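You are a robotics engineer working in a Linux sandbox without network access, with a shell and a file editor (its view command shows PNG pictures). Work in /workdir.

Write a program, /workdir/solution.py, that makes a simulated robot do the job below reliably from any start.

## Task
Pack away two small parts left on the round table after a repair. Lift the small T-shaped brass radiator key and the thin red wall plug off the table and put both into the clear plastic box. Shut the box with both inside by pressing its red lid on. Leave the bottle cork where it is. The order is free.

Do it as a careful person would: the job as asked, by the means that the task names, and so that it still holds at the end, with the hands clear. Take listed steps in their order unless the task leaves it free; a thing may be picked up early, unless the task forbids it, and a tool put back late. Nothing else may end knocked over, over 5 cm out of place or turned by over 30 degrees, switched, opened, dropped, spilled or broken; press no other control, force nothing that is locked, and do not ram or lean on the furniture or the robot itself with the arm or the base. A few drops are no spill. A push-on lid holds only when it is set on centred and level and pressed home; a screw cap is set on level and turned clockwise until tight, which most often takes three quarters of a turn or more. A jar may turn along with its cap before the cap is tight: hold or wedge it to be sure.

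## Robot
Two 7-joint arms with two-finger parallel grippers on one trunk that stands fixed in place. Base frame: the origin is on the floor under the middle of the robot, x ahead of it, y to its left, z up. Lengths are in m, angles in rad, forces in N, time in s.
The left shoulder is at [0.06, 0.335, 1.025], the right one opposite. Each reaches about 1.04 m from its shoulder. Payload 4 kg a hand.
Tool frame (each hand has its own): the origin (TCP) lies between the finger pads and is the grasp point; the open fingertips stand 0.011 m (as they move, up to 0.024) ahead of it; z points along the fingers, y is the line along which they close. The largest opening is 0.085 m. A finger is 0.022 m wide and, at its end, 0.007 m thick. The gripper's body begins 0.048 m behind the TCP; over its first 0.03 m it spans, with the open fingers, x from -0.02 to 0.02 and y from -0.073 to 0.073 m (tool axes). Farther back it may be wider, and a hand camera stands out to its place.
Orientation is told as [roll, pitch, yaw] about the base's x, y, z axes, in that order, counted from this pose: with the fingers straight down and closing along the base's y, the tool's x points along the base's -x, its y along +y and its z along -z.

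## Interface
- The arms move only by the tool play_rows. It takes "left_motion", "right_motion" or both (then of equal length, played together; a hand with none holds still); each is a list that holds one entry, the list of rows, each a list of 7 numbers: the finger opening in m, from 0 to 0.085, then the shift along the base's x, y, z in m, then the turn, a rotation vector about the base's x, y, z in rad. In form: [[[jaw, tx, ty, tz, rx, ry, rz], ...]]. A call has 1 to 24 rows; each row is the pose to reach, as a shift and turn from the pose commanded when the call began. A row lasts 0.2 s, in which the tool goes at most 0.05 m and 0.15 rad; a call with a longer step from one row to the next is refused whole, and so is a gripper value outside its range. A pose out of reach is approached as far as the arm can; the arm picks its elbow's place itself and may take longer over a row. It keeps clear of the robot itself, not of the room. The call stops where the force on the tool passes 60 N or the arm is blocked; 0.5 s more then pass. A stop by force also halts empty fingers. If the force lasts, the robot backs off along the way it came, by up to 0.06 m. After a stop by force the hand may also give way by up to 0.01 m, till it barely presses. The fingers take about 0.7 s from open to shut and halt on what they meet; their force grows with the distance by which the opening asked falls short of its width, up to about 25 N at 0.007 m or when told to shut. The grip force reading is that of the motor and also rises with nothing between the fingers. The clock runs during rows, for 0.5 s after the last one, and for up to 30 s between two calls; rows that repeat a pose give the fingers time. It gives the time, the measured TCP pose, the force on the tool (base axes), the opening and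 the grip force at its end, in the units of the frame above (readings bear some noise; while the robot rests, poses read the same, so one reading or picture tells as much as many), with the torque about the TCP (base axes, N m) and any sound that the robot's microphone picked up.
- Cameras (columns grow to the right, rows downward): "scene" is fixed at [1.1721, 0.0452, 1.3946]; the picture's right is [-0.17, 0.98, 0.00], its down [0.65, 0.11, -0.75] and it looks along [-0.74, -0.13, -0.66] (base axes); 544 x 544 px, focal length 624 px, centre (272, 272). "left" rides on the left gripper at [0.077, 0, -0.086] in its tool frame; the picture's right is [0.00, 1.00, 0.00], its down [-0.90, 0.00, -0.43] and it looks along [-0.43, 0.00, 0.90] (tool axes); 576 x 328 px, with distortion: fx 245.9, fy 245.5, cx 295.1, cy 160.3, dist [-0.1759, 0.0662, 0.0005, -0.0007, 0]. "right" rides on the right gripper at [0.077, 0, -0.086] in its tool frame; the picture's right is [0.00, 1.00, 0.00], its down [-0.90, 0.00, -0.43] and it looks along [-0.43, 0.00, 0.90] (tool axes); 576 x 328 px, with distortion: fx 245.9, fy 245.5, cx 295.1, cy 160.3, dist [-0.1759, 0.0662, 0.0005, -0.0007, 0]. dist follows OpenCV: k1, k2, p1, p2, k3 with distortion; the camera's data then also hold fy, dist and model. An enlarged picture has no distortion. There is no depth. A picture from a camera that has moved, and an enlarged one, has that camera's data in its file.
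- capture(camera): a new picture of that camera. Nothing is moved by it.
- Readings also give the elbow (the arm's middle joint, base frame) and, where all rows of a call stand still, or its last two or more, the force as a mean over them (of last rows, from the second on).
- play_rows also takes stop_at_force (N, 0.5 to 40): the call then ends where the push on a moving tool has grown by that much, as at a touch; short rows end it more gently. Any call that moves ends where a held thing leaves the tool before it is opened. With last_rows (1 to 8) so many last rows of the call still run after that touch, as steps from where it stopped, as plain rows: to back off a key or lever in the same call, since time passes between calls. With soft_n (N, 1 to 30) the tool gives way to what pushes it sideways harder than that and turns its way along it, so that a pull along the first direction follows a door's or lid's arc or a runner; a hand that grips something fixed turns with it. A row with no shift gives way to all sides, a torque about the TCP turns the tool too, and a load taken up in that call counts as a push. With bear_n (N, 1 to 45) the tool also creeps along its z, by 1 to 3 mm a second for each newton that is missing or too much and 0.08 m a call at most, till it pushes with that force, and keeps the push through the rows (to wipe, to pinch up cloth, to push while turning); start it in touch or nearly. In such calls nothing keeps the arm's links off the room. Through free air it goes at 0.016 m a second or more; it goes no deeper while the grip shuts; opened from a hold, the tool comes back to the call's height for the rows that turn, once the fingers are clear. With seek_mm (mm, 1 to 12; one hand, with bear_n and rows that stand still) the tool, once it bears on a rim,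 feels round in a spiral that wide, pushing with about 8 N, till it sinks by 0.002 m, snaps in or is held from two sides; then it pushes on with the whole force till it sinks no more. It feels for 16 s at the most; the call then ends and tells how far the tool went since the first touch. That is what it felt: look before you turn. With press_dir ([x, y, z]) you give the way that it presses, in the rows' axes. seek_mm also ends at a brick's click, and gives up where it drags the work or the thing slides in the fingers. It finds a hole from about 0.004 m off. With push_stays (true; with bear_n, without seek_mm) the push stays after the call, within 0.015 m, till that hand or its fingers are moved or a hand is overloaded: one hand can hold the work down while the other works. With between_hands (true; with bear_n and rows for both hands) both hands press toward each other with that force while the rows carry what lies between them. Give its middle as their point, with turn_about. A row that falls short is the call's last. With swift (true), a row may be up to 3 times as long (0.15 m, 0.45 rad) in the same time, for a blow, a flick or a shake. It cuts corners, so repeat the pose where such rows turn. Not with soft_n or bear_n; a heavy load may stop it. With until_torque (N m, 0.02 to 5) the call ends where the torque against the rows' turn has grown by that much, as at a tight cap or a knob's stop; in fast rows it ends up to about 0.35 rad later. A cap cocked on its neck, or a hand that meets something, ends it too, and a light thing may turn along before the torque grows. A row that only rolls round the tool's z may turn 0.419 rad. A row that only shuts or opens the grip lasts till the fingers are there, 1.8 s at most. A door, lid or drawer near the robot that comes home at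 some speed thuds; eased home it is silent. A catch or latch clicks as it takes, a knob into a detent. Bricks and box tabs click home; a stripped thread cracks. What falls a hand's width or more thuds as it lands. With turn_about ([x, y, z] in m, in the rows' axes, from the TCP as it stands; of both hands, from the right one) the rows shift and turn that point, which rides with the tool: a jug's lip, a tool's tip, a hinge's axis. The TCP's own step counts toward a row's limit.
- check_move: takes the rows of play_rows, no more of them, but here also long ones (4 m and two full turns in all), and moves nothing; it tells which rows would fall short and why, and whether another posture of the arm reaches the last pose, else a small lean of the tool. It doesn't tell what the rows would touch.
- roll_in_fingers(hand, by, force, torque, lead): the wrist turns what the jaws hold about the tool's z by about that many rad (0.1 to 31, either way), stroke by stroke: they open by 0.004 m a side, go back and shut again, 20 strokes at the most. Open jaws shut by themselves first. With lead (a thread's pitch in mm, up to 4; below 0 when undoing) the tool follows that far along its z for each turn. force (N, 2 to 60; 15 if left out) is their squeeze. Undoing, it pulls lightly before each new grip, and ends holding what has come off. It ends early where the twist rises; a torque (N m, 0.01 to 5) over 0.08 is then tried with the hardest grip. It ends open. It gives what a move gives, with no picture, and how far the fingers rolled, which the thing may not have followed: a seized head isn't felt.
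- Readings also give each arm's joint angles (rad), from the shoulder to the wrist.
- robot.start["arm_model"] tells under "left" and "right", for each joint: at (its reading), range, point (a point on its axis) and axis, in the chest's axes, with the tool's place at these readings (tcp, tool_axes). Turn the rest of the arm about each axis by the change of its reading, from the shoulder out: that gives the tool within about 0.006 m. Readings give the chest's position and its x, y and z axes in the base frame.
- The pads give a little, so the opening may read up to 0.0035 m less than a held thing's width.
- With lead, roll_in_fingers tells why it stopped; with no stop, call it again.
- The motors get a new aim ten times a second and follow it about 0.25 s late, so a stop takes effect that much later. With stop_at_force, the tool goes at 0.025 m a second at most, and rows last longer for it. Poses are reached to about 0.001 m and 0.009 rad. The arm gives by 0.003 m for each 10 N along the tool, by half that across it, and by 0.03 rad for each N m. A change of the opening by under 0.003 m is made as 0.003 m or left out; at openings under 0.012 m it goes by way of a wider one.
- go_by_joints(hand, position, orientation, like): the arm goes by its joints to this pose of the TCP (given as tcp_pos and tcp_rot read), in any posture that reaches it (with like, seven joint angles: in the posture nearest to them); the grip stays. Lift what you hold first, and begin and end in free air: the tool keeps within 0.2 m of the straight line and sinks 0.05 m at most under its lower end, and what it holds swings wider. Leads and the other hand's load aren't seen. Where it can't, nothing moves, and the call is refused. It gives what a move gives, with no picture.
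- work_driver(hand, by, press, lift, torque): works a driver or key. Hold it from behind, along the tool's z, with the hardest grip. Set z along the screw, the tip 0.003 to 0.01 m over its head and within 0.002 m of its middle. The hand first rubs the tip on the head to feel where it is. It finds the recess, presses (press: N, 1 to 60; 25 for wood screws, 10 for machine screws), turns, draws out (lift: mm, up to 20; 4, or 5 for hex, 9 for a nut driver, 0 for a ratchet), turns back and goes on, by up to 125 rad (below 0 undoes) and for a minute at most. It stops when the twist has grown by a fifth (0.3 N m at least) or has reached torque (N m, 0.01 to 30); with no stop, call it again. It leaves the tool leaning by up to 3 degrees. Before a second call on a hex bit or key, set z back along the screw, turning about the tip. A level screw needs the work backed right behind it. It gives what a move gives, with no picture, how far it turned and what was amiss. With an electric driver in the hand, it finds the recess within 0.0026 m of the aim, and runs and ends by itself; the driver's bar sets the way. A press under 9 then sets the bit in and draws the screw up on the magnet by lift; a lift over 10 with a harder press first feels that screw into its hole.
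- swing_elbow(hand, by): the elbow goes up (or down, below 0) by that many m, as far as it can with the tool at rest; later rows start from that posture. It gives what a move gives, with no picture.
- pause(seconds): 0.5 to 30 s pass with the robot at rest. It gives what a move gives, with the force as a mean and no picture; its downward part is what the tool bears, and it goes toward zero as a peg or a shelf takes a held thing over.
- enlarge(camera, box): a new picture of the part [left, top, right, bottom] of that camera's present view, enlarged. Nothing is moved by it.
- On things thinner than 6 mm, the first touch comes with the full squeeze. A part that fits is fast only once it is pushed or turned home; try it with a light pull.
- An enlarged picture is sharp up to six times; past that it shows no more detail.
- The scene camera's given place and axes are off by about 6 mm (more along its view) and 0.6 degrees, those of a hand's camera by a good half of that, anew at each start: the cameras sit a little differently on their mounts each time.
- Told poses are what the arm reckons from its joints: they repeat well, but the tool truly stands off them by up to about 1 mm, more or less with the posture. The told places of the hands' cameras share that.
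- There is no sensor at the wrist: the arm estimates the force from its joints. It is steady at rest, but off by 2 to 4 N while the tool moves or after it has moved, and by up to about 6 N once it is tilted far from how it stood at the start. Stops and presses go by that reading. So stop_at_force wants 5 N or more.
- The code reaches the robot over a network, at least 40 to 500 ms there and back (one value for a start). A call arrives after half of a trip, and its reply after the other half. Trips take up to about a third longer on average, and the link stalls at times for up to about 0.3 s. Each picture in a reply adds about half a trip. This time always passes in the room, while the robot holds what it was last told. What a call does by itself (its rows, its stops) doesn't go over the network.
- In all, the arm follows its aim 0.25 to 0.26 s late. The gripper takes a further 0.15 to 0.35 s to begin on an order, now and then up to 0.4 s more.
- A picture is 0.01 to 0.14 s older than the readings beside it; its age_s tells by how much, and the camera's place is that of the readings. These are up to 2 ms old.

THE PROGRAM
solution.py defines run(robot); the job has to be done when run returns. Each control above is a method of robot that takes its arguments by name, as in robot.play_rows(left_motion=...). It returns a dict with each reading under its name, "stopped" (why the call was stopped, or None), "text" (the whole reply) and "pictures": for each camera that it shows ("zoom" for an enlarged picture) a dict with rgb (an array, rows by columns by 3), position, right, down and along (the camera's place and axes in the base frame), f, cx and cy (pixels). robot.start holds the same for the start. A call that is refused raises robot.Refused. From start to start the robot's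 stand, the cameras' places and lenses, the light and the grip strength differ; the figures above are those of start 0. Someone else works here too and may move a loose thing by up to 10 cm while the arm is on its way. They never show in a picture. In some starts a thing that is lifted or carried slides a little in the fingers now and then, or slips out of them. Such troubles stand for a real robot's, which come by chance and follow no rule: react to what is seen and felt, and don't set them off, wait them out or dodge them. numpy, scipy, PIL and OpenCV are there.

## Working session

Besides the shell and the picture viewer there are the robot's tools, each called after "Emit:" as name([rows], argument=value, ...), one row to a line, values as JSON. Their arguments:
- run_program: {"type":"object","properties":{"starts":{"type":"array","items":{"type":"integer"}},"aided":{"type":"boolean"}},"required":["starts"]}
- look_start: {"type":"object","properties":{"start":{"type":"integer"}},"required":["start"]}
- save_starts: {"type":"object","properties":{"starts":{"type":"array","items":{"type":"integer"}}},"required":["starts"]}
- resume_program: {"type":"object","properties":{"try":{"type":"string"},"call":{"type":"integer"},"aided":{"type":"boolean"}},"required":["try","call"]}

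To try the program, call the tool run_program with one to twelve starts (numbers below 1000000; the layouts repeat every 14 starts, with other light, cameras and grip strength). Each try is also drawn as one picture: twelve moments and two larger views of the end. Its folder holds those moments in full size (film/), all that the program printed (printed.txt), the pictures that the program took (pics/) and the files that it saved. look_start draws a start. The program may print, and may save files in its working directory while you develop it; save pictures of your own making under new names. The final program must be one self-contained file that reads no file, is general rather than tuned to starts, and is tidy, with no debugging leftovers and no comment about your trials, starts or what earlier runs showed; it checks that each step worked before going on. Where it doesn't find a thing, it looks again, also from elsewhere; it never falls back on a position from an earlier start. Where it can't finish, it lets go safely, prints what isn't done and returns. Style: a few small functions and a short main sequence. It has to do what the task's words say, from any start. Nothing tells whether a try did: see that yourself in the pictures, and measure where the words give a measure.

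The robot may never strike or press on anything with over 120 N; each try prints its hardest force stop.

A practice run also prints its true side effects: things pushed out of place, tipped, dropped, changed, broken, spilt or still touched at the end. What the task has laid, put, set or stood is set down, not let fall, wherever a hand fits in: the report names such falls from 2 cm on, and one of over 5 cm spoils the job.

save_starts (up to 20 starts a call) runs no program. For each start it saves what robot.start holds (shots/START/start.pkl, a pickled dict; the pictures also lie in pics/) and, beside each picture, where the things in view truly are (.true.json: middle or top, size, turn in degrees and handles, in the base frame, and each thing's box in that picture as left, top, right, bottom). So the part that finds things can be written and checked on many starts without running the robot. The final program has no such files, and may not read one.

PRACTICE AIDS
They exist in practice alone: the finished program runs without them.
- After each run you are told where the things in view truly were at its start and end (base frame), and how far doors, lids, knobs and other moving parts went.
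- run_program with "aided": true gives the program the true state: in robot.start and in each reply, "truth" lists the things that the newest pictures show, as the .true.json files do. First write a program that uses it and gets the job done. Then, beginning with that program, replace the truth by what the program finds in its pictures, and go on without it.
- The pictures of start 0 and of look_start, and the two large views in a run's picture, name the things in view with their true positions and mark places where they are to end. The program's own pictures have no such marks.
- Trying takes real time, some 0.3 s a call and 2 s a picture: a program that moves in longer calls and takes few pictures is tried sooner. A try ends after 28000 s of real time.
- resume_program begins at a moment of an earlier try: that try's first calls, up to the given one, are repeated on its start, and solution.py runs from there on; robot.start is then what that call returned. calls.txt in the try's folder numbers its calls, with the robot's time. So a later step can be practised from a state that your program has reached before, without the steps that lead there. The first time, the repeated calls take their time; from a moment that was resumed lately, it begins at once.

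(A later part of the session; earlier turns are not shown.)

Emit:
run_program(starts=[0,1,2,3,4,5,6,7,8,9,10,11], aided=true)

```text
start 0: the program ran to its end; ended at 339 s after 226 calls; force stops 0; side effects: food box/cap is still touched; picture: runs/014_start0/film.png
truly, at the start (base frame, m): radiator key middle [0.64, 0.168, 0.754], turned 0.0 degrees; food box middle [0.75, -0.002, 0.78], turned 0.0 degrees; wall plug middle [0.55, -0.052, 0.753], turned 0.0 degrees
truly, at the end (base frame, m): radiator key middle [0.64, 0.168, 0.754], turned 0.0 degrees; food box middle [0.748, -0.002, 0.78], turned 3.0 degrees; wall plug middle [0.55, -0.052, 0.753], turned 0.0 degrees; lid middle [0.748, -0.002, 0.84], turned 3.0 degrees; dining table middle [0.85, -0.002, 0.375], turned 3.0 degrees; cork middle [0.8, 0.198, 0.764], turned 0.0 degrees; cork-backed place mat middle [1.153, 0.016, 0.767], turned 5.0 degrees; cork-backed place mat middle [1.152, 0.015, 0.762], turned 5.0 degrees; cork-backed place mat middle [1.151, 0.016, 0.757], turned 4.0 degrees; cork-backed place mat middle [1.15, 0.015, 0.752], turned 3.0 degrees
C e[-2.  -1.5  0. ] 0.003 (6,-9,13)y1t11/0 (-0,-2,11)y0t11/0 (0,-2,8)y0t10/0 (0,0,2)y0t2/0 (1,-1,1)y0t2/2 vis z48.7 t0.4 OK back(1,-1,1)y0t3/3
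D e[-0.4  1.3  0.6] -0.011 (7,6,11)y0t5/0 (6,-1,11)y1t5/0 (1,1,10)y0t5/0 (-1,0,3)y0t2/0 (0,-1,1)y0t2/2 vis z49.0 t0.7 OK back(1,0,0)y1t2/1
E e[-2.3  1.6 -0.6] -0.012 (-1,-16,15)y0t20/0 (0,-5,14)y0t19/0 (1,-1,3)y0t3/0 (0,0,1)y1t3/2 vis z48.9 t0.2 FAIL
A e[ 1.2  0.8 -0.7] 0.005 (8,-7,10)y1t8/0 (7,-3,10)y2t8/0 (4,-2,9)y2t8/0 (0,-1,2)y0t3/0 (0,0,1)y0t2/0 vis z49.2 t1.4 OK back(-0,-2,1)y0t2/2
B e[-1.4 -1.9 -0. ] 0.004 (7,-9,10)y0t9/0 (-0,-1,11)y0t9/0 (0,0,2)y0t3/0 (0,0,0)y0t2/1 vis z48.2 t0.8 OK back(1,-1,1)y1t2/2
C e[ 1.3 -0.7 -0.8] 0.014 (8,-8,9)y1t11/0 (1,-2,10)y0t11/0 (-1,-1,6)y0t10/0 (-0,-2,1)y0t3/3 (-0,-1,0)y0t3/1 vis z48.3 t1.0 FAIL
D e[-1.  -0.1 -1. ] 0.001 (6,6,8)y0t4/0 (6,-0,8)y0t4/0 (0,1,9)y0t4/0 (-0,-1,1)y0t3/2 (-0,-1,0)y0t3/1 vis z48.1 t0.7 FAIL
E e[2.1 2.3 0.2] -0.008 (3,-15,15)y0t20/0 (1,-4,15)y1t19/0 (0,1,3)y0t2/0 (0,0,0)y1t2/1 vis z48.5 t1.3 OK back(-0,-1,1)y1t2/2
A e[-1.8 -2.3  0.6] -0.008 (4,-9,12)y0t8/0 (4,-2,12)y1t8/0 (-0,-2,11)y0t8/0 (-1,0,4)y-1t2/0 (-0,-1,0)y0t1/1 vis z48.0 t1.2 OK back(1,-1,0)y0t2/2
B e[0.4 2.  0.2] 0.008 (7,-5,11)y1t8/0 (1,-0,11)y0t8/0 (0,0,3)y0t2/0 (0,0,0)y0t2/1 vis z48.1 t0.2 OK back(-0,-1,1)y0t2/2
setback the lid is not clearly seen
C e[-1.1  0.4 -0.1] -0.005 (6,-7,12)y0t10/0 (1,-2,13)y-1t10/0 (-0,-2,9)y0t10/0 (0,0,2)y0t2/0 (0,0,1)y0t2/2 vis z48.9 t0.9 OK back(-0,-1,1)y0t2/2
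D e[ 1.2  0.6 -0.2] -0.001 (6,6,9)y0t5/0 (7,1,10)y0t5/0 (0,0,9)y0t5/0 (0,0,2)y0t2/0 (0,0,1)y0t2/2 vis z49.4 t1.3 OK back(0,0,0)y0t2/1

start 1: the program ran to its end; ended at 246 s after 158 calls; force stops 0; side effects: food box/cap is still touched; picture: runs/014_start1/film.png
truly, at the start (base frame, m): radiator key middle [0.59, 0.218, 0.754], turned 0.0 degrees; food box middle [0.7, 0.048, 0.78], turned 0.0 degrees; wall plug middle [0.5, -0.002, 0.753], turned 0.0 degrees
truly, at the end (base frame, m): radiator key middle [0.59, 0.218, 0.754], turned 0.0 degrees; food box middle [0.698, 0.049, 0.78], turned 4.0 degrees; wall plug middle [0.5, -0.002, 0.753], turned 0.0 degrees; lid middle [0.699, 0.049, 0.842], turned 4.0 degrees; dining table middle [0.8, 0.048, 0.375], turned 3.0 degrees; cork middle [0.75, 0.248, 0.764], turned 0.0 degrees; cork-backed place mat middle [1.103, 0.066, 0.767], turned 5.0 degrees; coaster middle [1.103, 0.085, 0.781], turned 2.0 degrees; cork-backed place mat middle [1.102, 0.065, 0.762], turned 5.0 degrees; cork-backed place mat middle [1.101, 0.066, 0.757], turned 4.0 degrees; cork-backed place mat middle [1.1, 0.065, 0.752], turned 3.0 degrees; coaster middle [1.105, 0.085, 0.786], turned 4.0 degrees; coaster middle [1.103, 0.085, 0.772], turned -2.0 degrees; coaster middle [1.105, 0.085, 0.777], turned 0.0 degrees
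E e[-1.6  1.3 -0.7] -0.002 (0,-15,14)y0t18/0 (0,-4,14)y0t18/0 (0,0,2)y0t1/0 (0,0,0)y1t1/0 vis z47.1 t0.0 OK back(0,-1,0)y0t1/1
A e[-0.1 -2.4  0.3] 0.012 (6,-9,10)y1t7/0 (7,-1,11)y1t7/0 (-0,-2,11)y0t8/0 (0,0,3)y0t1/0 (0,1,0)y0t1/0 vis z47.3 t0.4 OK back(0,0,0)y0t1/1
B e[-1.  -1.9  0.9] 0.003 (6,-8,11)y1t8/0 (-0,-1,12)y-1t7/0 (-0,-1,3)y0t1/0 (-1,0,0)y-1t1/1 vis z47.9 t0.6 OK back(0,0,0)y0t2/2
C e[-1.3 -0.3 -0.9] 0.008 (6,-8,10)y1t9/0 (1,-1,11)y0t9/0 (-0,-1,6)y0t8/0 (0,0,0)y-1t1/0 (0,0,-1)y1t0/0 vis z47.0 t0.8 OK back(0,0,0)y1t1/1
D e[-0.2 -0.1  0.2] 0.002 (5,5,9)y0t6/0 (6,-0,10)y0t5/0 (0,1,10)y0t6/0 (-0,-1,3)y0t1/0 (0,0,0)y-1t1/1 vis z48.2 t0.5 OK back(0,0,0)y0t0/0
E e[ 1.3 -1.5 -0.2] -0.006 (1,-17,15)y0t18/0 (-0,-4,15)y0t18/0 (0,0,2)y0t1/0 (0,1,0)y0t0/0 vis z47.4 t0.7 OK back(0,0,0)y0t1/1
A e[-0.5 -1.1  0. ] 0.002 (7,-8,10)y1t7/0 (7,-0,11)y0t7/0 (1,-1,11)y0t7/0 (0,0,3)y0t1/0 (0,0,0)y0t1/0 vis z48.0 t0.3 OK back(1,-1,0)y0t1/1
B e[ 2.5  2.3 -1. ] -0.001 (9,-4,9)y0t7/0 (1,-1,9)y0t8/0 (0,0,1)y0t1/0 (0,0,0)y0t1/1 vis z47.3 t0.1 OK back(1,-0,1)y0t2/2
C e[ 0.1 -2.4  0.6] -0.014 (7,-9,12)y0t9/0 (1,-2,13)y0t9/0 (-0,-2,8)y0t9/0 (0,0,3)y0t1/0 (0,0,0)y0t1/1 vis z48.1 t0.4 OK back(0,0,0)y0t1/1
D e[ 0.7 -2.   0.7] -0.014 (7,3,10)y-1t5/0 (7,1,11)y0t5/0 (0,0,11)y0t5/0 (-0,-1,4)y1t1/0 (-0,-1,0)y1t1/1 vis z48.0 t0.3 OK back(1,-0,0)y0t1/0
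E e[ 1.6 -1.   0.5] 0.003 (3,-17,16)y0t18/0 (1,-5,16)y0t18/0 (1,-0,4)y0t1/0 (0,0,0)y0t1/1 vis z47.7 t0.3 OK back(-0,-1,0)y0t1/1
A e[-1.2 -0.6  0.3] 0.012 (6,-7,11)y1t7/0 (7,-0,12)y0t7/0 (-0,-1,11)y0t7/0 (-1,0,4)y0t1/0 (0,0,0)y0t0/0 vis z46.9 t0.1 OK back(-0,-1,0)y0t1/1

start 2: the program ran to its end; ended at 333 s after 222 calls; force stops 0; side effects: none; picture: runs/014_start2/film.png
truly, at the start (base frame, m): radiator key middle [0.64, 0.268, 0.754], turned 0.0 degrees; food box middle [0.75, 0.098, 0.78], turned 0.0 degrees; wall plug middle [0.55, 0.048, 0.753], turned 0.0 degrees
truly, at the end (base frame, m): radiator key middle [0.64, 0.268, 0.754], turned 0.0 degrees; food box middle [0.73, 0.104, 0.78], turned 7.0 degrees; wall plug middle [0.55, 0.048, 0.753], turned 0.0 degrees; lid middle [0.768, -0.112, 0.763], turned 0.0 degrees; dining table middle [0.85, 0.098, 0.375], turned 3.0 degrees; cork middle [0.8, 0.298, 0.764], turned 0.0 degrees
E e[-0.2  2.2  0.7] -0.002 (1,-17,14)y0t18/0 (0,-4,14)y0t18/0 (0,0,4)y0t1/0 (1,0,0)y0t1/0 vis z47.3 t0.5 OK back(0,-1,0)y0t1/1
A e[0.5 1.7 0.6] 0.009 (8,-5,12)y1t7/0 (7,-0,11)y0t7/0 (1,-1,12)y0t7/0 (-1,0,5)y0t1/0 (0,0,0)y0t1/0 vis z47.3 t0.3 OK back(1,-1,0)y0t1/1
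B e[ 1.3 -1.7 -0.8] -0.000 (10,-9,9)y1t8/0 (1,-1,9)y0t7/0 (0,0,2)y0t2/0 (0,0,0)y0t1/0 vis z47.8 t0.3 OK back(-0,-1,1)y0t2/1
C e[ 2.   1.2 -0.2] -0.004 (9,-6,13)y0t10/0 (1,-1,13)y0t10/0 (-1,-2,6)y0t9/0 (0,0,3)y0t1/0 (0,0,0)y0t1/1 vis z48.1 t0.3 OK back(-0,-2,1)y0t2/2
D e[ 0.5 -0.8 -0.4] 0.011 (7,5,9)y1t6/0 (8,-0,10)y0t6/0 (1,-0,8)y0t6/0 (-1,0,3)y0t2/0 (-0,-1,0)y0t2/1 vis z48.4 t0.7 OK back(0,0,0)y0t1/1
E e[ 1.8 -0.8  0.9] 0.007 (5,-21,15)y1t18/0 (2,-5,14)y1t19/0 (-0,-1,4)y0t2/0 (-0,-1,0)y1t1/1 vis z48.2 t0.3 OK back(-0,-1,1)y0t2/2
A e[ 2.5 -1.   0.1] 0.012 (11,-9,9)y1t8/0 (9,-1,11)y2t8/0 (6,-1,10)y1t8/0 (5,-0,4)y1t5/0 !(5,-0,4)y1t5/0 vis z51.9 t4.0 FAIL
B e[-2.4 -2.3 -0.6] 0.013 (5,-9,10)y1t8/0 (-0,-1,9)y0t8/0 (0,0,3)y0t2/0 (-1,0,1)y0t3/0 vis z49.0 t2.2 FAIL
C e[-2.1  0.6 -0.8] -0.007 (5,-7,10)y0t10/0 (1,-2,11)y0t10/0 (-0,-2,7)y0t9/0 (0,0,2)y0t2/0 (0,0,0)y0t1/1 vis z47.6 t0.4 OK back(1,-1,1)y0t2/2
D e[-0.9 -0.1  1. ] -0.001 (6,7,11)y0t5/0 (6,-1,10)y0t5/0 (0,1,11)y0t5/0 (0,0,3)y0t2/0 (-0,-1,2)y0t3/0 vis z49.8 t2.7 FAIL
E e[ 1.9 -1.5 -0.2] 0.006 (4,-22,13)y1t19/0 (3,-5,13)y2t19/0 (1,-0,4)y1t4/0 (2,-1,4)y1t5/0 vis z51.7 t3.4 FAIL
A e[2.1 1.4 0.1] 0.005 (10,-7,10)y1t7/0 (10,-1,11)y0t8/0 (7,-1,10)y0t8/0 (6,0,5)y0t4/0 !(6,0,4)y0t5/0 vis z51.8 t4.0 FAIL

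start 3: the program ran to its end; ended at 315 s after 197 calls; force stops 0; side effects: none; picture: runs/014_start3/film.png
truly, at the start (base frame, m): radiator key middle [0.64, 0.168, 0.754], turned 0.0 degrees; food box middle [0.75, -0.002, 0.78], turned 0.0 degrees; wall plug middle [0.55, -0.052, 0.753], turned 0.0 degrees; lid middle [0.769, -0.22, 0.763], turned 0.0 degrees
truly, at the end (base frame, m): radiator key middle [0.64, 0.168, 0.754], turned 0.0 degrees; food box middle [0.739, 0.012, 0.78], turned 6.0 degrees; wall plug middle [0.55, -0.052, 0.753], turned 0.0 degrees; lid middle [0.773, -0.156, 0.763], turned -7.0 degrees; dining table middle [0.85, -0.002, 0.375], turned 3.0 degrees; cork middle [0.8, 0.198, 0.764], turned 0.0 degrees
D e[0.6 1.3 0.6] -0.012 (7,5,10)y0t5/0 (7,0,11)y0t5/0 (0,1,9)y0t6/0 (0,-1,3)y0t2/0 (0,0,0)y0t2/1 vis z48.2 t0.4 OK back(0,-1,0)y0t1/1
E e[ 1.6 -0.2  0.6] 0.014 (2,-13,16)y2t19/0 (-0,-4,15)y0t18/0 (-0,-1,2)y0t2/0 (1,-1,1)y1t2/1 vis z48.4 t0.3 OK back(-0,-1,0)y-1t2/2
A e[0.  0.3 0.4] -0.003 (5,-4,8)y1t7/0 (5,-2,7)y2t8/0 (3,-1,7)y2t8/0 (1,-0,4)y1t4/0 (1,-1,4)y1t5/0 vis z51.7 t3.9 FAIL
B e[ 0.4  0.2 -0.5] -0.002 (6,-6,10)y1t8/0 (-0,-1,9)y0t7/0 (0,0,2)y0t2/0 (0,0,0)y0t1/1 vis z48.1 t0.5 OK back(1,-1,0)y0t2/2
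C e[0.1 0.1 0. ] -0.015 (6,-6,12)y0t9/0 (2,-2,13)y0t10/0 (-0,-1,8)y0t9/0 (0,0,2)y0t1/0 (0,0,0)y0t1/0 vis z48.2 t0.3 OK back(-0,-1,0)y0t1/1
D e[ 1.7 -0.8 -0.3] -0.002 (7,3,8)y1t6/0 (7,2,9)y0t5/0 (0,1,9)y0t5/0 (0,0,2)y0t1/0 (0,0,0)y0t1/1 vis z47.9 t0.4 OK back(0,0,0)y1t1/1
E e[ 0.2 -0.4 -0.8] 0.006 (-0,-15,15)y1t18/0 (-0,-5,15)y0t18/0 (-1,0,2)y0t3/0 (0,0,2)y-1t3/0 vis z49.2 t2.3 FAIL
setback the lid has slipped out
A e[-2.2  1.9 -0.3] -0.014 (4,-2,10)y0t8/0 (3,-2,9)y1t8/0 (2,-1,9)y2t8/0 (0,0,1)y-1t2/0 (1,1,1)y0t2/0 vis z49.0 t0.9 OK back(-0,-1,0)y0t2/1
B e[ 0.4 -1.1  0. ] -0.003 (5,-5,10)y1t7/0 (-0,-1,11)y0t8/0 (0,0,2)y0t1/0 (0,0,0)y0t1/1 vis z48.2 t0.2 OK back(1,-1,1)y1t2/2
C e[ 2.4  1.  -0.5] 0.002 (7,-4,7)y2t9/0 (3,-1,7)y2t8/0 (2,-1,8)y2t8/0 (2,-0,4)y0t4/0 !(2,-0,4)y0t4/0 vis z51.8 t4.2 FAIL
setback the fingers are empty

start 4: the program ran to its end; ended at 301 s after 187 calls; force stops 0; side effects: food box/cap is still touched; picture: runs/014_start4/film.png
truly, at the start (base frame, m): radiator key middle [0.59, 0.218, 0.754], turned 0.0 degrees; food box middle [0.7, 0.048, 0.78], turned 0.0 degrees; wall plug middle [0.5, -0.002, 0.753], turned 0.0 degrees; lid middle [0.719, -0.17, 0.763], turned 0.0 degrees
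truly, at the end (base frame, m): radiator key middle [0.59, 0.218, 0.754], turned 0.0 degrees; food box middle [0.698, 0.049, 0.78], turned 7.0 degrees; wall plug middle [0.5, -0.002, 0.753], turned 0.0 degrees; lid middle [0.698, 0.049, 0.84], turned 7.0 degrees; dining table middle [0.8, 0.048, 0.375], turned 3.0 degrees; cork middle [0.75, 0.248, 0.764], turned 0.0 degrees; cork-backed place mat middle [1.103, 0.066, 0.767], turned 5.0 degrees; coaster middle [1.103, 0.085, 0.781], turned 2.0 degrees; cork-backed place mat middle [1.102, 0.065, 0.762], turned 5.0 degrees; cork-backed place mat middle [1.101, 0.066, 0.757], turned 4.0 degrees; cork-backed place mat middle [1.1, 0.065, 0.752], turned 3.0 degrees; coaster middle [1.105, 0.085, 0.786], turned 4.0 degrees; coaster middle [1.103, 0.085, 0.772], turned -2.0 degrees; coaster middle [1.105, 0.085, 0.777], turned 0.0 degrees
E e[1.8 0.1 0.3] 0.014 (3,-14,14)y1t18/0 (-0,-4,14)y0t18/0 (-0,-1,2)y0t1/0 (0,0,0)y1t1/1 vis z48.3 t0.3 OK back(0,-1,1)y1t2/2
A e[ 1.2 -2.1 -0.5] -0.006 (7,-6,9)y0t7/0 (7,-0,11)y0t7/0 (6,-1,9)y0t8/1 (3,-0,4)y0t4/0 !(3,-0,4)y0t4/0 vis z51.9 t4.6 FAIL
B e[-0.7 -1.7  0.1] 0.011 (4,-6,9)y1t7/0 (-0,-1,9)y0t7/0 (0,0,1)y0t1/0 (-1,0,0)y0t1/0 vis z48.8 t0.4 OK back(-0,-1,0)y0t2/2
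C e[-0.3 -0.8  0.4] 0.012 (5,-6,10)y1t9/0 (-0,-2,11)y0t9/0 (-0,-1,7)y0t8/0 (1,-0,2)y0t1/0 (0,0,0)y0t1/0 vis z48.3 t0.3 OK back(-0,-1,0)y0t1/1
D e[ 2.2 -1.1 -0.5] -0.002 (6,4,9)y0t5/0 (7,1,9)y0t5/0 (1,-0,8)y0t6/0 (0,0,1)y0t2/0 (-0,-1,0)y0t2/1 vis z48.8 t0.4 OK back(0,0,0)y0t1/1
E e[ 0.7  0.9 -0.5] 0.009 (1,-12,14)y1t18/0 (1,-4,13)y0t18/0 (0,1,1)y0t1/0 (0,0,0)y0t1/0 vis z48.1 t0.6 OK back(-1,-2,0)y0t2/2
A e[-0.6 -0.8  0.4] 0.011 (6,-6,9)y1t7/0 (5,-1,11)y1t7/0 (2,-1,10)y1t8/0 (-0,-1,3)y0t3/0 (0,1,0)y0t1/0 vis z48.2 t0.3 OK back(-0,-1,0)y0t1/1
B e[ 1. -2.  1.] 0.007 (6,-7,10)y1t7/0 (-0,-1,10)y0t7/0 (0,0,4)y0t1/0 (0,0,0)y0t1/0 vis z48.1 t0.3 OK back(1,-0,0)y0t1/1
C e[-1.6 -0.8 -0.9] 0.005 (3,-5,10)y0t9/0 (-0,-2,11)y0t9/0 (-0,-1,6)y0t9/0 (-1,1,2)y0t1/0 (0,0,0)y0t1/0 vis z48.2 t0.2 OK back(0,0,0)y0t1/1
D e[ 2.5 -1.5 -0. ] -0.003 (6,3,9)y0t5/0 (8,0,9)y0t5/0 (0,1,9)y0t5/0 (1,-1,2)y0t1/0 (-1,0,0)y0t2/1 vis z48.5 t0.5 OK back(0,0,0)y0t0/0
E e[-1.4 -0.9 -0.5] -0.007 (-1,-14,14)y0t18/0 (-0,-4,13)y0t18/0 (-1,0,3)y0t3/0 (0,0,2)y0t3/0 vis z49.7 t2.0 FAIL
A e[ 0.7 -0.9 -0.2] 0.004 (6,-7,10)y1t7/0 (3,-2,9)y2t7/0 (-0,-2,9)y0t7/0 (0,0,4)y0t1/0 (0,0,0)y0t1/1 vis z48.5 t0.4 OK back(-0,-1,1)y0t2/2

start 5: the program ran to its end; ended at 293 s after 169 calls; force stops 0; side effects: none; picture: runs/014_start5/film.png
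truly, at the start (base frame, m): radiator key middle [0.64, 0.268, 0.754], turned 0.0 degrees; food box middle [0.75, 0.098, 0.78], turned 0.0 degrees; wall plug middle [0.55, 0.048, 0.753], turned 0.0 degrees; lid middle [0.769, -0.12, 0.763], turned 0.0 degrees
truly, at the end (base frame, m): radiator key middle [0.64, 0.268, 0.754], turned 0.0 degrees; food box middle [0.747, 0.092, 0.78], turned 8.0 degrees; wall plug middle [0.55, 0.048, 0.753], turned 0.0 degrees; lid middle [0.747, 0.092, 0.811], turned 8.0 degrees; dining table middle [0.85, 0.098, 0.375], turned 3.0 degrees; cork middle [0.8, 0.298, 0.764], turned 0.0 degrees
C e[-0.7 -0.3 -0. ] 0.002 (6,-7,11)y1t10/0 (1,-2,12)y0t10/0 (-1,-2,7)y0t9/0 (0,0,2)y0t2/0 (1,-1,1)y0t2/2 vis z48.3 t0.3 OK back(-0,-2,1)y0t2/2
D e[ 0.8 -0.6  0.1] 0.004 (7,5,8)y1t8/0 (7,1,7)y0t8/0 (1,1,9)y0t8/0 (-0,-1,1)y0t2/0 (-0,-1,0)y-1t1/1 vis z47.7 t1.2 OK back(1,-0,0)y0t0/0
E e[-1.2 -1.8 -0.2] -0.007 (0,-18,15)y0t19/0 (-0,-4,14)y0t19/0 (0,0,2)y0t2/0 (0,0,0)y0t1/1 vis z48.2 t0.3 OK back(-0,-2,1)y0t2/2
A e[ 2.3 -0.2  0.8] 0.002 (10,-6,10)y1t7/0 (8,-2,7)y3t9/0 (1,-2,9)y0t9/0 (1,-0,3)y0t3/0 (0,0,0)y0t1/1 vis z47.9 t1.0 OK back(1,-2,1)y0t3/2
B e[2.2 1.1 0.5] 0.014 (10,-6,10)y1t8/0 (1,-1,9)y0t8/0 (0,0,3)y0t2/0 (0,0,1)y0t2/1 vis z48.5 t0.6 OK back(1,-1,1)y0t2/2
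C e[-0.9  1.6  0.2] 0.004 (7,-5,12)y1t10/0 (1,-1,12)y0t10/0 (-0,-2,8)y0t10/0 (0,0,3)y0t2/0 (1,-0,0)y0t2/1 vis z48.1 t0.3 OK back(-0,-1,1)y0t2/2
D e[-0.   1.1 -0.5] -0.009 (7,6,9)y0t5/0 (7,0,8)y0t5/0 (0,1,9)y0t5/0 (-0,-1,1)y0t2/1 (-0,-1,0)y0t2/1 vis z48.6 t0.4 OK back(0,1,0)y0t2/0
E e[-0.4 -2.3  0.6] 0.005 (0,-19,14)y1t19/0 (1,-4,14)y1t18/0 (-0,-1,2)y0t2/0 (0,0,0)y1t2/1 vis z48.6 t0.6 OK back(-0,-2,1)y0t2/2
A e[ 0.9 -2.   0.4] -0.006 (7,-8,12)y0t8/0 (4,-4,9)y1t8/0 (1,-2,11)y0t8/0 (-1,0,3)y0t2/0 (1,-0,1)y0t2/1 vis z48.5 t0.4 OK back(-0,-1,1)y0t3/2
B e[-1.8  2.1  0.5] 0.007 (5,-4,11)y1t8/0 (1,-2,11)y0t8/0 (-1,0,2)y0t2/0 (-0,-1,1)y0t2/2 vis z48.5 t0.3 OK back(1,-1,1)y0t2/2
C e[ 1.6  1.  -0.4] 0.012 (8,-6,10)y2t10/0 (1,-2,12)y0t10/0 (-0,-2,7)y0t9/0 (0,0,1)y0t1/0 (0,0,0)y0t1/1 vis z48.2 t0.3 OK back(-0,-1,1)y0t2/2
setback the lid has slipped out
lid not on table

start 6: the program ran to its end; ended at 320 s after 190 calls; force stops 0; side effects: food box/cap is still touched; picture: runs/014_start6/film.png
truly, at the start (base frame, m): radiator key middle [0.64, 0.168, 0.754], turned 0.0 degrees; food box middle [0.75, -0.002, 0.78], turned 0.0 degrees; wall plug middle [0.55, -0.052, 0.753], turned 0.0 degrees; lid middle [0.769, -0.22, 0.763], turned 0.0 degrees; cork middle [0.8, 0.198, 0.764], turned 0.0 degrees
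truly, at the end (base frame, m): radiator key middle [0.64, 0.168, 0.754], turned 0.0 degrees; food box middle [0.748, 0.0, 0.78], turned 7.0 degrees; wall plug middle [0.55, -0.052, 0.753], turned 0.0 degrees; lid middle [0.748, -0.001, 0.841], turned 7.0 degrees; dining table middle [0.85, -0.002, 0.375], turned 3.0 degrees; cork middle [0.8, 0.198, 0.764], turned 0.0 degrees; cork-backed place mat middle [1.153, 0.016, 0.767], turned 5.0 degrees; coaster middle [1.153, 0.035, 0.781], turned 2.0 degrees; cork-backed place mat middle [1.152, 0.015, 0.762], turned 5.0 degrees; cork-backed place mat middle [1.151, 0.016, 0.757], turned 4.0 degrees; cork-backed place mat middle [1.15, 0.015, 0.752], turned 3.0 degrees; coaster middle [1.153, 0.035, 0.772], turned -2.0 degrees; coaster middle [1.155, 0.035, 0.777], turned 0.0 degrees
A e[ 0.7 -0.6 -0.4] -0.009 (7,-7,8)y1t8/0 (4,-3,9)y2t8/0 (0,-2,9)y1t8/0 (-1,0,2)y0t2/0 (0,0,0)y0t1/1 vis z47.9 t0.8 OK back(1,0,0)y0t1/1
B e[ 0.2 -0.5  0.9] -0.015 (8,-7,10)y0t8/0 (1,-1,11)y0t8/0 (-1,0,2)y0t2/0 (1,0,0)y0t1/1 vis z48.0 t0.4 OK back(0,-1,1)y0t2/2
C e[ 1.1 -1.2 -0.2] 0.008 (8,-8,9)y2t10/0 (1,-2,11)y0t10/0 (-0,-2,6)y0t9/0 (0,0,2)y0t2/0 (1,0,0)y1t1/1 vis z48.1 t0.3 OK back(1,-1,1)y0t2/2
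D e[1.9 0.2 0.3] 0.013 (8,6,10)y2t5/0 (10,-0,9)y0t5/0 (1,1,10)y0t5/0 (0,0,1)y-1t2/0 (-0,-1,0)y0t2/1 vis z48.2 t0.3 OK back(0,0,0)y0t1/1
E e[-1.9  1.5 -0.3] -0.001 (-1,-15,13)y1t19/0 (-0,-4,12)y0t18/0 (0,0,2)y0t2/0 (0,0,0)y1t1/1 vis z48.0 t0.5 OK back(-0,-1,1)y0t2/2
A e[ 1.9 -2.   0.9] -0.011 (9,-8,10)y0t8/0 (8,-1,11)y0t8/0 (8,-1,11)y1t8/1 (7,1,4)y0t5/0 !(7,-0,4)y0t5/0 vis z52.4 t4.3 FAIL
B e[ 0.9  0.8 -0.5] -0.014 (7,-6,9)y0t8/0 (1,-1,10)y0t8/0 (2,-0,5)y0t5/0 !(2,1,5)y0t5/0 vis z52.9 t4.0 FAIL
C e[-2.5 -0.4 -0.3] -0.013 (4,-7,10)y0t10/0 (1,-2,12)y0t10/0 (-0,-1,6)y0t9/0 (0,0,2)y0t2/0 (1,-0,0)y0t2/1 vis z47.9 t0.3 OK back(1,-1,1)y0t2/2
D e[-2.   0.2  0.6] 0.003 (4,6,11)y1t5/0 (5,-0,12)y2t5/0 (0,1,10)y0t5/0 (0,0,3)y0t2/0 (-0,-1,1)y0t2/2 vis z48.6 t0.7 OK back(-0,-1,1)y0t2/1
E e[-2.4 -0.2 -0.8] -0.002 (-1,-16,13)y1t19/0 (-0,-4,12)y0t19/0 (0,0,2)y0t2/0 (0,0,0)y0t1/1 vis z47.6 t0.4 OK back(0,0,1)y1t2/2
A e[ 1.3 -0.8 -0.4] -0.006 (9,-6,10)y1t8/0 (7,-2,9)y2t9/0 (3,-3,8)y2t9/0 (0,0,2)y0t3/0 (1,-0,1)y1t2/1 vis z48.8 t0.6 OK back(-0,-1,1)y0t2/2
B e[ 0.5 -0.   0.5] 0.013 (8,-8,10)y2t8/0 (1,-1,10)y0t8/0 (-0,-1,2)y0t2/0 (0,0,0)y0t1/1 vis z48.5 t0.6 OK back(1,-1,1)y0t2/2

start 7: the program ran to its end; ended at 292 s after 188 calls; force stops 0; side effects: food box/cap is still touched; picture: runs/014_start7/film.png
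truly, at the start (base frame, m): radiator key middle [0.59, 0.218, 0.754], turned 0.0 degrees; food box middle [0.7, 0.048, 0.78], turned 0.0 degrees; wall plug middle [0.5, -0.002, 0.753], turned 0.0 degrees; cork middle [0.75, 0.248, 0.764], turned 0.0 degrees; lid middle [0.719, -0.17, 0.763], turned 0.0 degrees
truly, at the end (base frame, m): radiator key middle [0.59, 0.218, 0.754], turned 0.0 degrees; food box middle [0.698, 0.05, 0.78], turned -3.0 degrees; wall plug middle [0.5, -0.002, 0.753], turned 0.0 degrees; lid middle [0.699, 0.05, 0.84], turned -3.0 degrees; dining table middle [0.8, 0.048, 0.375], turned 3.0 degrees; cork middle [0.75, 0.248, 0.764], turned 0.0 degrees; cork-backed place mat middle [1.103, 0.066, 0.767], turned 5.0 degrees; cork-backed place mat middle [1.102, 0.065, 0.762], turned 5.0 degrees; cork-backed place mat middle [1.101, 0.066, 0.757], turned 4.0 degrees; cork-backed place mat middle [1.1, 0.065, 0.752], turned 3.0 degrees
D e[-2.1 -0.5  1. ] -0.010 (4,4,10)y-1t5/0 (4,0,10)y0t5/0 (-0,1,11)y0t5/0 (0,0,4)y0t3/0 (-1,-1,2)y0t3/0 vis z49.6 t2.5 FAIL
E e[-1.7 -1.4  0.6] 0.004 (0,-17,14)y0t19/0 (0,-4,15)y0t19/0 (0,0,3)y0t2/0 (1,0,0)y0t1/1 vis z47.8 t0.7 OK back(1,-1,0)y0t1/1
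A e[-1.8 -0.2 -0.3] -0.004 (5,-7,10)y0t8/0 (2,-1,10)y1t8/0 (1,-3,11)y0t8/0 (-1,0,4)y-1t4/0 (-1,1,2)y-1t4/0 vis z49.9 t2.9 FAIL
B e[-0.8 -2.4 -0.3] 0.002 (8,-9,9)y0t8/0 (0,-2,9)y0t7/0 (0,0,3)y0t3/0 (0,0,1)y0t2/0 vis z48.5 t1.4 OK back(0,-1,1)y0t3/2
C e[-1.   2.3  0.5] -0.008 (7,-4,12)y0t10/0 (1,-2,13)y0t10/0 (0,-1,8)y0t9/0 (0,0,2)y0t2/0 (1,0,0)y0t2/1 vis z48.7 t0.1 OK back(1,-1,1)y0t2/2
D e[-2.5 -1.7  0.6] 0.015 (3,4,9)y1t5/0 (5,1,11)y1t5/0 (1,1,10)y0t5/0 (-1,-0,3)y0t2/0 (0,0,1)y0t2/2 vis z48.5 t0.5 OK back(0,0,0)y1t1/1
E e[-0.2  1.1  0.4] -0.013 (0,-15,15)y-1t19/0 (0,-4,16)y0t19/0 (0,-1,3)y0t2/0 (1,0,0)y0t2/1 vis z48.6 t0.5 OK back(0,-2,1)y0t2/2
A e[-1.6 -1.   0.1] -0.011 (5,-8,10)y-1t8/0 (4,-1,11)y0t8/0 (1,-1,11)y0t8/1 (0,0,2)y0t2/0 (1,1,0)y0t1/0 vis z48.3 t0.9 OK back(0,-1,0)y0t2/1
B e[1.8 2.4 0.9] -0.006 (9,-4,10)y-1t7/0 (1,-1,11)y0t7/0 (0,0,3)y0t2/0 (0,0,0)y0t1/1 vis z47.9 t0.7 OK back(0,-1,0)y1t1/1
C e[-2.1 -0.9 -0.2] 0.008 (5,-8,11)y1t10/0 (1,-1,11)y0t10/0 (0,-2,8)y0t9/0 (0,0,1)y0t1/0 (0,0,0)y0t1/0 vis z47.6 t0.8 OK back(1,0,0)y0t1/1
D e[-1.7  0.7 -0.6] 0.010 (5,5,10)y0t5/0 (4,0,8)y0t4/0 (-0,2,9)y0t4/0 (0,0,1)y0t2/0 (0,0,1)y0t2/2 vis z48.6 t0.6 OK back(0,0,0)y0t1/1
E e[-1.  -0.4 -0.8] -0.000 (1,-16,13)y0t19/0 (0,-4,13)y-1t19/0 (-0,1,1)y0t2/0 (-0,1,-1)y0t1/0 vis z47.8 t0.7 OK back(0,-2,1)y0t3/3

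start 8: the program ran to its end; ended at 193 s after 142 calls; force stops 0; side effects: none; picture: runs/014_start8/film.png
truly, at the start (base frame, m): radiator key middle [0.64, 0.268, 0.754], turned 0.0 degrees; food box middle [0.75, 0.098, 0.78], turned 0.0 degrees; wall plug middle [0.55, 0.048, 0.753], turned 0.0 degrees
truly, at the end (base frame, m): radiator key middle [0.64, 0.268, 0.754], turned 0.0 degrees; food box middle [0.748, 0.115, 0.78], turned -2.0 degrees; wall plug middle [0.55, 0.048, 0.753], turned 0.0 degrees; lid middle [0.748, 0.115, 0.811], turned -2.0 degrees; cork middle [0.8, 0.298, 0.764], turned 0.0 degrees; dining table middle [0.85, 0.098, 0.375], turned 3.0 degrees
D e[-0.3 -1.1  0.2] 0.015 (5,3,10)y1t5/0 (6,1,10)y0t6/0 (0,1,10)y0t5/0 (-0,-1,2)y0t2/0 (-0,-1,0)y0t2/1 vis z48.2 t0.6 OK back(1,-0,0)y0t1/1
E e[-0.1 -0.5 -0.3] 0.010 (1,-15,14)y1t18/0 (-0,-4,14)y0t18/0 (0,0,2)y0t2/0 (0,0,0)y1t1/1 vis z47.9 t0.4 OK back(1,-1,0)y0t2/2
A e[0.  1.  0.5] 0.012 (5,-4,8)y2t6/0 (7,-0,9)y0t6/0 (-0,-1,9)y0t6/0 (0,0,2)y0t2/0 (0,0,0)y0t0/0 vis z46.7 t0.4 OK back(0,0,0)y0t0/0
B e[-1.2 -0.3 -0.8] 0.009 (5,-5,10)y1t7/0 (1,-1,10)y0t7/0 (0,0,2)y0t1/0 (0,1,0)y0t1/0 vis z47.4 t0.5 OK back(1,-0,0)y0t1/1
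C e[-1.5 -2.2 -0.7] -0.013 (4,-8,10)y0t9/0 (-0,-1,11)y-1t9/0 (-0,-1,8)y0t8/0 (0,0,1)y0t1/0 (0,0,0)y0t1/0 vis z47.3 t0.5 OK back(0,0,0)y0t1/1
D e[-0.7  0.4 -0.4] 0.014 (5,6,9)y0t6/0 (6,-0,11)y0t5/0 (0,1,9)y0t6/0 (0,0,2)y0t1/0 (0,0,0)y0t1/1 vis z47.7 t0.2 OK back(1,-0,0)y1t1/1
E e[-0.4  0.3 -0.6] 0.003 (0,-14,13)y0t18/0 (-0,-4,14)y0t18/0 (0,0,3)y0t1/0 (0,0,0)y0t1/1 vis z47.3 t0.2 OK back(-0,-1,0)y0t1/1
A e[1.  1.  0.3] -0.002 (8,-7,11)y0t7/0 (7,-0,11)y0t7/0 (-0,-1,11)y0t7/0 (-1,0,5)y0t1/0 (0,0,0)y0t0/0 vis z47.2 t0.4 OK back(-0,-1,0)y0t1/1
B e[0.9 1.1 0.6] -0.015 (6,-5,10)y0t7/0 (1,-0,11)y0t7/0 (0,0,2)y0t1/0 (0,0,0)y-1t1/0 vis z47.3 t0.3 OK back(1,-0,0)y0t1/1
setback the lid has slipped out
lid not on table

start 9: the program ran to its end; ended at 282 s after 177 calls; force stops 0; side effects: food box/cap is still touched; picture: runs/014_start9/film.png
truly, at the start (base frame, m): radiator key middle [0.64, 0.168, 0.754], turned 0.0 degrees; food box middle [0.75, -0.002, 0.78], turned 0.0 degrees; wall plug middle [0.55, -0.052, 0.753], turned 0.0 degrees
truly, at the end (base frame, m): radiator key middle [0.64, 0.168, 0.754], turned 0.0 degrees; food box middle [0.748, -0.002, 0.78], turned -3.0 degrees; wall plug middle [0.55, -0.052, 0.753], turned 0.0 degrees; lid middle [0.749, -0.003, 0.842], turned -3.0 degrees; dining table middle [0.85, -0.002, 0.375], turned 3.0 degrees; cork middle [0.8, 0.198, 0.764], turned 0.0 degrees; cork-backed place mat middle [1.153, 0.016, 0.767], turned 5.0 degrees; coaster middle [1.153, 0.035, 0.781], turned 2.0 degrees; cork-backed place mat middle [1.152, 0.015, 0.762], turned 5.0 degrees; cork-backed place mat middle [1.151, 0.016, 0.757], turned 4.0 degrees; cork-backed place mat middle [1.15, 0.015,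 0.752], turned 3.0 degrees; coaster middle [1.155, 0.035, 0.786], turned 4.0 degrees
C e[-0.8  0.7 -0.7] 0.007 (6,-6,11)y1t9/0 (-0,-1,9)y0t9/0 (0,-1,5)y0t8/0 (0,1,0)y-1t0/0 (0,0,-1)y0t0/0 vis z47.1 t0.8 OK back(-0,-2,1)y0t3/3
D e[ 2.4 -0.4 -0.1] -0.001 (8,3,9)y0t6/0 (9,0,10)y0t5/0 (1,0,9)y0t6/0 (0,0,3)y0t1/0 (0,0,0)y0t1/1 vis z47.9 t0.3 OK back(0,0,0)y1t0/0
E e[-1.2  1.2  0.1] -0.012 (1,-12,15)y-1t18/0 (1,-4,13)y0t17/0 (-1,1,0)y0t1/1 (0,0,-1)y0t0/0 vis z47.5 t1.0 OK back(1,-2,2)y1t4/4
A e[1.9 0.7 0.2] -0.006 (8,-4,11)y0t7/0 (8,-1,11)y0t7/0 (2,-0,10)y0t7/0 (0,0,4)y0t4/0 !(1,0,4)y0t3/0 vis z51.3 t3.2 FAIL
B e[-0.3 -2.4  0.5] -0.004 (5,-9,11)y0t7/0 (1,-1,11)y0t7/0 (0,0,3)y0t2/0 (0,0,0)y0t1/1 vis z48.2 t0.6 OK back(0,-1,0)y0t1/1
C e[ 2.4  1.3 -0.9] -0.011 (7,-5,10)y0t10/0 (1,-2,10)y0t10/0 (0,-1,6)y0t8/0 (0,0,0)y1t1/0 (0,0,0)y0t0/0 vis z47.3 t0.7 OK back(0,-1,1)y0t2/2
D e[ 1.7 -2.   0.5] 0.005 (6,3,10)y0t6/0 (7,-1,12)y2t5/0 (-0,1,9)y0t6/0 (-1,-1,4)y0t1/0 (0,-1,0)y0t1/1 vis z48.1 t0.3 OK back(-0,1,0)y0t0/0
E e[-1.3  2.2 -0.5] -0.007 (-2,-10,15)y0t18/0 (0,-4,15)y0t18/0 (0,-1,3)y0t1/0 (0,0,0)y0t1/1 vis z48.1 t0.5 OK back(0,-2,1)y0t3/3
A e[-0.4  0.8  0.8] -0.013 (4,-4,11)y0t7/0 (5,-1,12)y0t7/0 (0,-1,11)y0t7/0 (-1,-0,4)y0t1/0 (0,0,0)y0t1/0 vis z47.8 t0.5 OK back(0,-1,0)y0t1/1
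B e[ 1.1  1.3 -0.7] 0.005 (5,-3,9)y0t7/0 (0,-1,9)y0t7/0 (-1,-0,2)y0t1/0 (0,0,0)y0t1/0 vis z47.9 t0.5 OK back(0,0,0)y0t1/1
C e[-0.9 -0.4  0.2] 0.003 (4,-6,11)y0t9/0 (1,-1,13)y-1t9/0 (-1,-2,8)y0t8/0 (0,0,2)y0t1/0 (1,0,0)y0t1/0 vis z47.8 t0.3 OK back(0,0,0)y0t1/1
D e[0.3 0.1 0.3] 0.006 (6,4,10)y0t6/0 (5,0,11)y0t6/0 (-0,1,10)y0t5/0 (0,0,3)y0t1/0 (0,0,0)y0t1/1 vis z48.2 t0.5 OK back(-0,1,0)y0t0/0

start 10: the program ran to its end; ended at 355 s after 222 calls; force stops 0; side effects: food box/cap is still touched; picture: runs/014_start10/film.png
truly, at the start (base frame, m): radiator key middle [0.59, 0.218, 0.754], turned 0.0 degrees; food box middle [0.7, 0.048, 0.78], turned 0.0 degrees; wall plug middle [0.5, -0.002, 0.753], turned 0.0 degrees; cork middle [0.75, 0.248, 0.764], turned 0.0 degrees; lid middle [0.719, -0.17, 0.763], turned 0.0 degrees
truly, at the end (base frame, m): radiator key middle [0.59, 0.218, 0.754], turned 0.0 degrees; food box middle [0.7, 0.048, 0.78], turned -1.0 degrees; wall plug middle [0.5, -0.002, 0.753], turned 0.0 degrees; lid middle [0.7, 0.048, 0.842], turned -1.0 degrees; dining table middle [0.8, 0.048, 0.375], turned 3.0 degrees; cork middle [0.75, 0.248, 0.764], turned 0.0 degrees; cork-backed place mat middle [1.103, 0.066, 0.767], turned 5.0 degrees; coaster middle [1.103, 0.085, 0.781], turned 2.0 degrees; cork-backed place mat middle [1.102, 0.065, 0.762], turned 5.0 degrees; cork-backed place mat middle [1.101, 0.066, 0.757], turned 4.0 degrees; cork-backed place mat middle [1.1, 0.065, 0.752], turned 3.0 degrees; coaster middle [1.105, 0.085, 0.786], turned 4.0 degrees; coaster middle [1.103, 0.085, 0.772], turned -2.0 degrees; coaster middle [1.105, 0.085, 0.777], turned 0.0 degrees
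D e[1.3 2.2 0.5] -0.014 (7,7,11)y-1t6/0 (8,0,12)y0t5/0 (1,0,11)y0t5/0 (0,-1,2)y0t1/0 (0,-1,1)y-1t2/1 vis z48.5 t0.5 OK back(1,0,1)y0t2/1
E e[-1.3  1.1 -0.5] 0.013 (-1,-14,13)y1t19/0 (0,-4,14)y0t19/0 (0,0,1)y0t1/0 (0,0,1)y0t2/1 vis z48.3 t0.2 OK back(0,-1,1)y0t2/2
A e[ 2.5  0.9 -0. ] 0.002 (8,-4,10)y1t8/0 (9,-1,10)y0t8/0 (7,-1,10)y0t8/1 (7,1,4)y0t5/0 !(8,0,4)y1t5/0 vis z51.9 t4.1 FAIL
B e[1.6 2.3 0.6] -0.002 (7,-5,10)y0t8/0 (1,-1,10)y0t8/0 (0,0,2)y0t2/0 (0,1,0)y0t1/1 vis z48.4 t0.6 OK back(-0,-1,1)y0t2/2
C e[-1.1  0.7 -0.4] -0.011 (4,-6,10)y0t10/0 (-0,-2,11)y0t10/0 (-0,-1,6)y0t9/0 (-1,0,1)y0t1/0 (0,0,1)y0t2/1 vis z48.6 t0.5 OK back(-0,-2,1)y0t2/2
D e[ 2.2  0.8 -0.9] -0.007 (6,4,8)y0t5/0 (9,-0,8)y0t5/0 (0,1,7)y-1t5/0 (-0,-1,1)y0t2/0 (-0,-1,0)y0t2/2 vis z48.9 t0.8 OK back(1,-0,0)y0t1/0
E e[-0.7  0.4  0.7] -0.009 (-0,-14,15)y0t19/0 (-0,-6,14)y0t19/0 (0,0,4)y-1t4/0 (-1,-1,3)y0t4/1 vis z50.5 t3.2 FAIL
A e[1.7 0.3 0.6] 0.014 (7,-5,10)y1t8/0 (6,-0,11)y0t8/0 (1,-1,10)y0t8/1 (1,-0,4)y0t5/0 !(-0,-1,4)y0t4/0 vis z51.8 t3.4 FAIL
B e[ 0.8 -0.3  0.1] -0.004 (7,-5,9)y0t8/0 (1,-1,8)y0t8/0 (-1,-1,1)y0t2/1 (0,1,0)y0t2/1 vis z48.4 t0.5 OK back(1,-2,1)y0t3/3
C e[ 1.6 -2.1  0.8] 0.013 (8,-8,12)y1t10/0 (1,-1,11)y0t10/0 (-0,-2,8)y0t9/0 (1,-0,2)y0t2/0 (0,0,1)y0t1/0 vis z48.6 t0.4 OK back(1,-1,1)y0t2/1
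D e[-1.1  0.3  0.5] 0.013 (4,6,11)y1t5/0 (3,-4,11)y4t3/0 (1,-1,12)y4t3/0 (1,-4,7)y5t5/0 (2,-5,6)y5t8/0 vis z53.3 t5.8 FAIL
E e[-0.8 -1.1  0.6] -0.010 (0,-15,13)y0t19/0 (0,-4,15)y0t19/0 (1,1,2)y0t2/0 (0,0,0)y0t1/1 vis z48.1 t0.3 OK back(0,0,0)y0t1/1

start 11: the program ran to its end; ended at 219 s after 162 calls; force stops 0; side effects: food box/cap is still touched; picture: runs/014_start11/film.png
truly, at the start (base frame, m): radiator key middle [0.64, 0.268, 0.754], turned 0.0 degrees; food box middle [0.75, 0.098, 0.78], turned 0.0 degrees; wall plug middle [0.55, 0.048, 0.753], turned 0.0 degrees; cork middle [0.8, 0.298, 0.764], turned 0.0 degrees
truly, at the end (base frame, m): radiator key middle [0.64, 0.268, 0.754], turned 0.0 degrees; food box middle [0.749, 0.098, 0.78], turned -2.0 degrees; wall plug middle [0.55, 0.048, 0.753], turned 0.0 degrees; lid middle [0.749, 0.099, 0.843], turned -2.0 degrees; dining table middle [0.85, 0.098, 0.375], turned 3.0 degrees; cork middle [0.8, 0.298, 0.764], turned 0.0 degrees; cork-backed place mat middle [1.153, 0.116, 0.767], turned 5.0 degrees; cork-backed place mat middle [1.152, 0.115, 0.762], turned 5.0 degrees; cork-backed place mat middle [1.151, 0.116, 0.757], turned 4.0 degrees; cork-backed place mat middle [1.15, 0.115, 0.752], turned 3.0 degrees
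A e[2.  2.  0.7] -0.007 (8,-4,13)y0t8/0 (8,-1,11)y0t8/0 (1,0,11)y0t8/0 (0,0,6)y0t2/0 (0,0,0)y0t0/0 vis z46.9 t1.5 OK back(0,-1,0)y0t1/1
B e[-1.2 -0.7  0.6] 0.006 (4,-6,11)y1t8/0 (-0,-1,11)y0t8/0 (0,-1,4)y0t2/0 (0,0,0)y0t0/0 vis z47.2 t1.9 OK back(0,0,0)y0t0/0
C e[ 1.3  1.8 -0.2] -0.001 (8,-5,12)y0t10/0 (1,-1,12)y0t10/0 (0,-3,6)y0t9/0 (1,0,1)y0t1/0 (0,1,0)y0t0/0 vis z47.0 t1.3 OK back(0,-1,1)y0t2/2
D e[ 2.   2.1 -0.7] -0.008 (7,7,8)y-1t5/0 (8,0,10)y0t5/0 (0,1,9)y0t5/0 (0,0,2)y0t2/0 (0,0,0)y-1t1/0 vis z47.6 t1.4 OK back(-0,1,-1)y1t0/0
E e[-0.5  1.  -0.8] -0.012 (0,-15,13)y0t19/0 (0,-4,13)y0t19/0 (0,-1,2)y0t1/0 (1,0,0)y0t0/0 vis z46.7 t0.6 OK back(0,-3,2)y1t4/4
A e[1.2 1.  0.4] -0.014 (8,-5,11)y0t7/0 (7,-2,11)y0t7/0 (1,-1,10)y0t7/0 (0,0,2)y0t2/0 (-0,1,0)y0t0/0 vis z47.2 t1.7 OK back(1,-1,0)y0t1/1
B e[-0.7  1.8 -0.2] -0.007 (5,-3,10)y0t8/0 (1,-1,10)y0t8/0 (0,0,1)y0t2/0 (-1,-0,0)y0t1/0 vis z47.0 t0.6 OK back(1,-1,0)y0t2/2
C e[-2.1  2.3  0.1] 0.015 (4,-4,14)y2t10/0 (0,-2,12)y0t9/0 (-1,-1,8)y0t9/0 (0,0,2)y0t1/0 (0,0,0)y0t0/0 vis z47.0 t0.9 OK back(0,0,0)y0t1/1
D e[ 2.  -0.7 -0.2] 0.002 (9,5,11)y0t6/0 (7,0,10)y0t5/0 (0,0,10)y0t5/0 (-1,-0,2)y0t1/0 (-1,-0,0)y0t1/1 vis z47.5 t0.5 OK back(-0,1,0)y0t0/0
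E e[ 1.  -1.3 -0.7] 0.012 (2,-17,15)y0t17/0 (0,-4,15)y0t17/0 (-0,1,2)y0t1/0 (0,0,0)y-1t0/0 vis z46.8 t0.7 OK back(0,-1,0)y0t1/1
A e[ 1.9 -2.4 -0.9] -0.014 (7,-9,8)y-1t6/0 (6,-1,10)y0t7/0 (1,-1,9)y0t8/0 (0,0,2)y0t2/0 (0,0,0)y0t0/0 vis z46.7 t0.7 OK back(0,-1,0)y0t1/1
B e[-1.9  0.7  0.6] 0.013 (3,-5,11)y1t7/0 (0,-1,12)y0t7/0 (0,0,2)y-1t1/0 (-0,1,0)y0t0/0 vis z46.7 t0.5 OK back(0,0,0)y0t1/0
```

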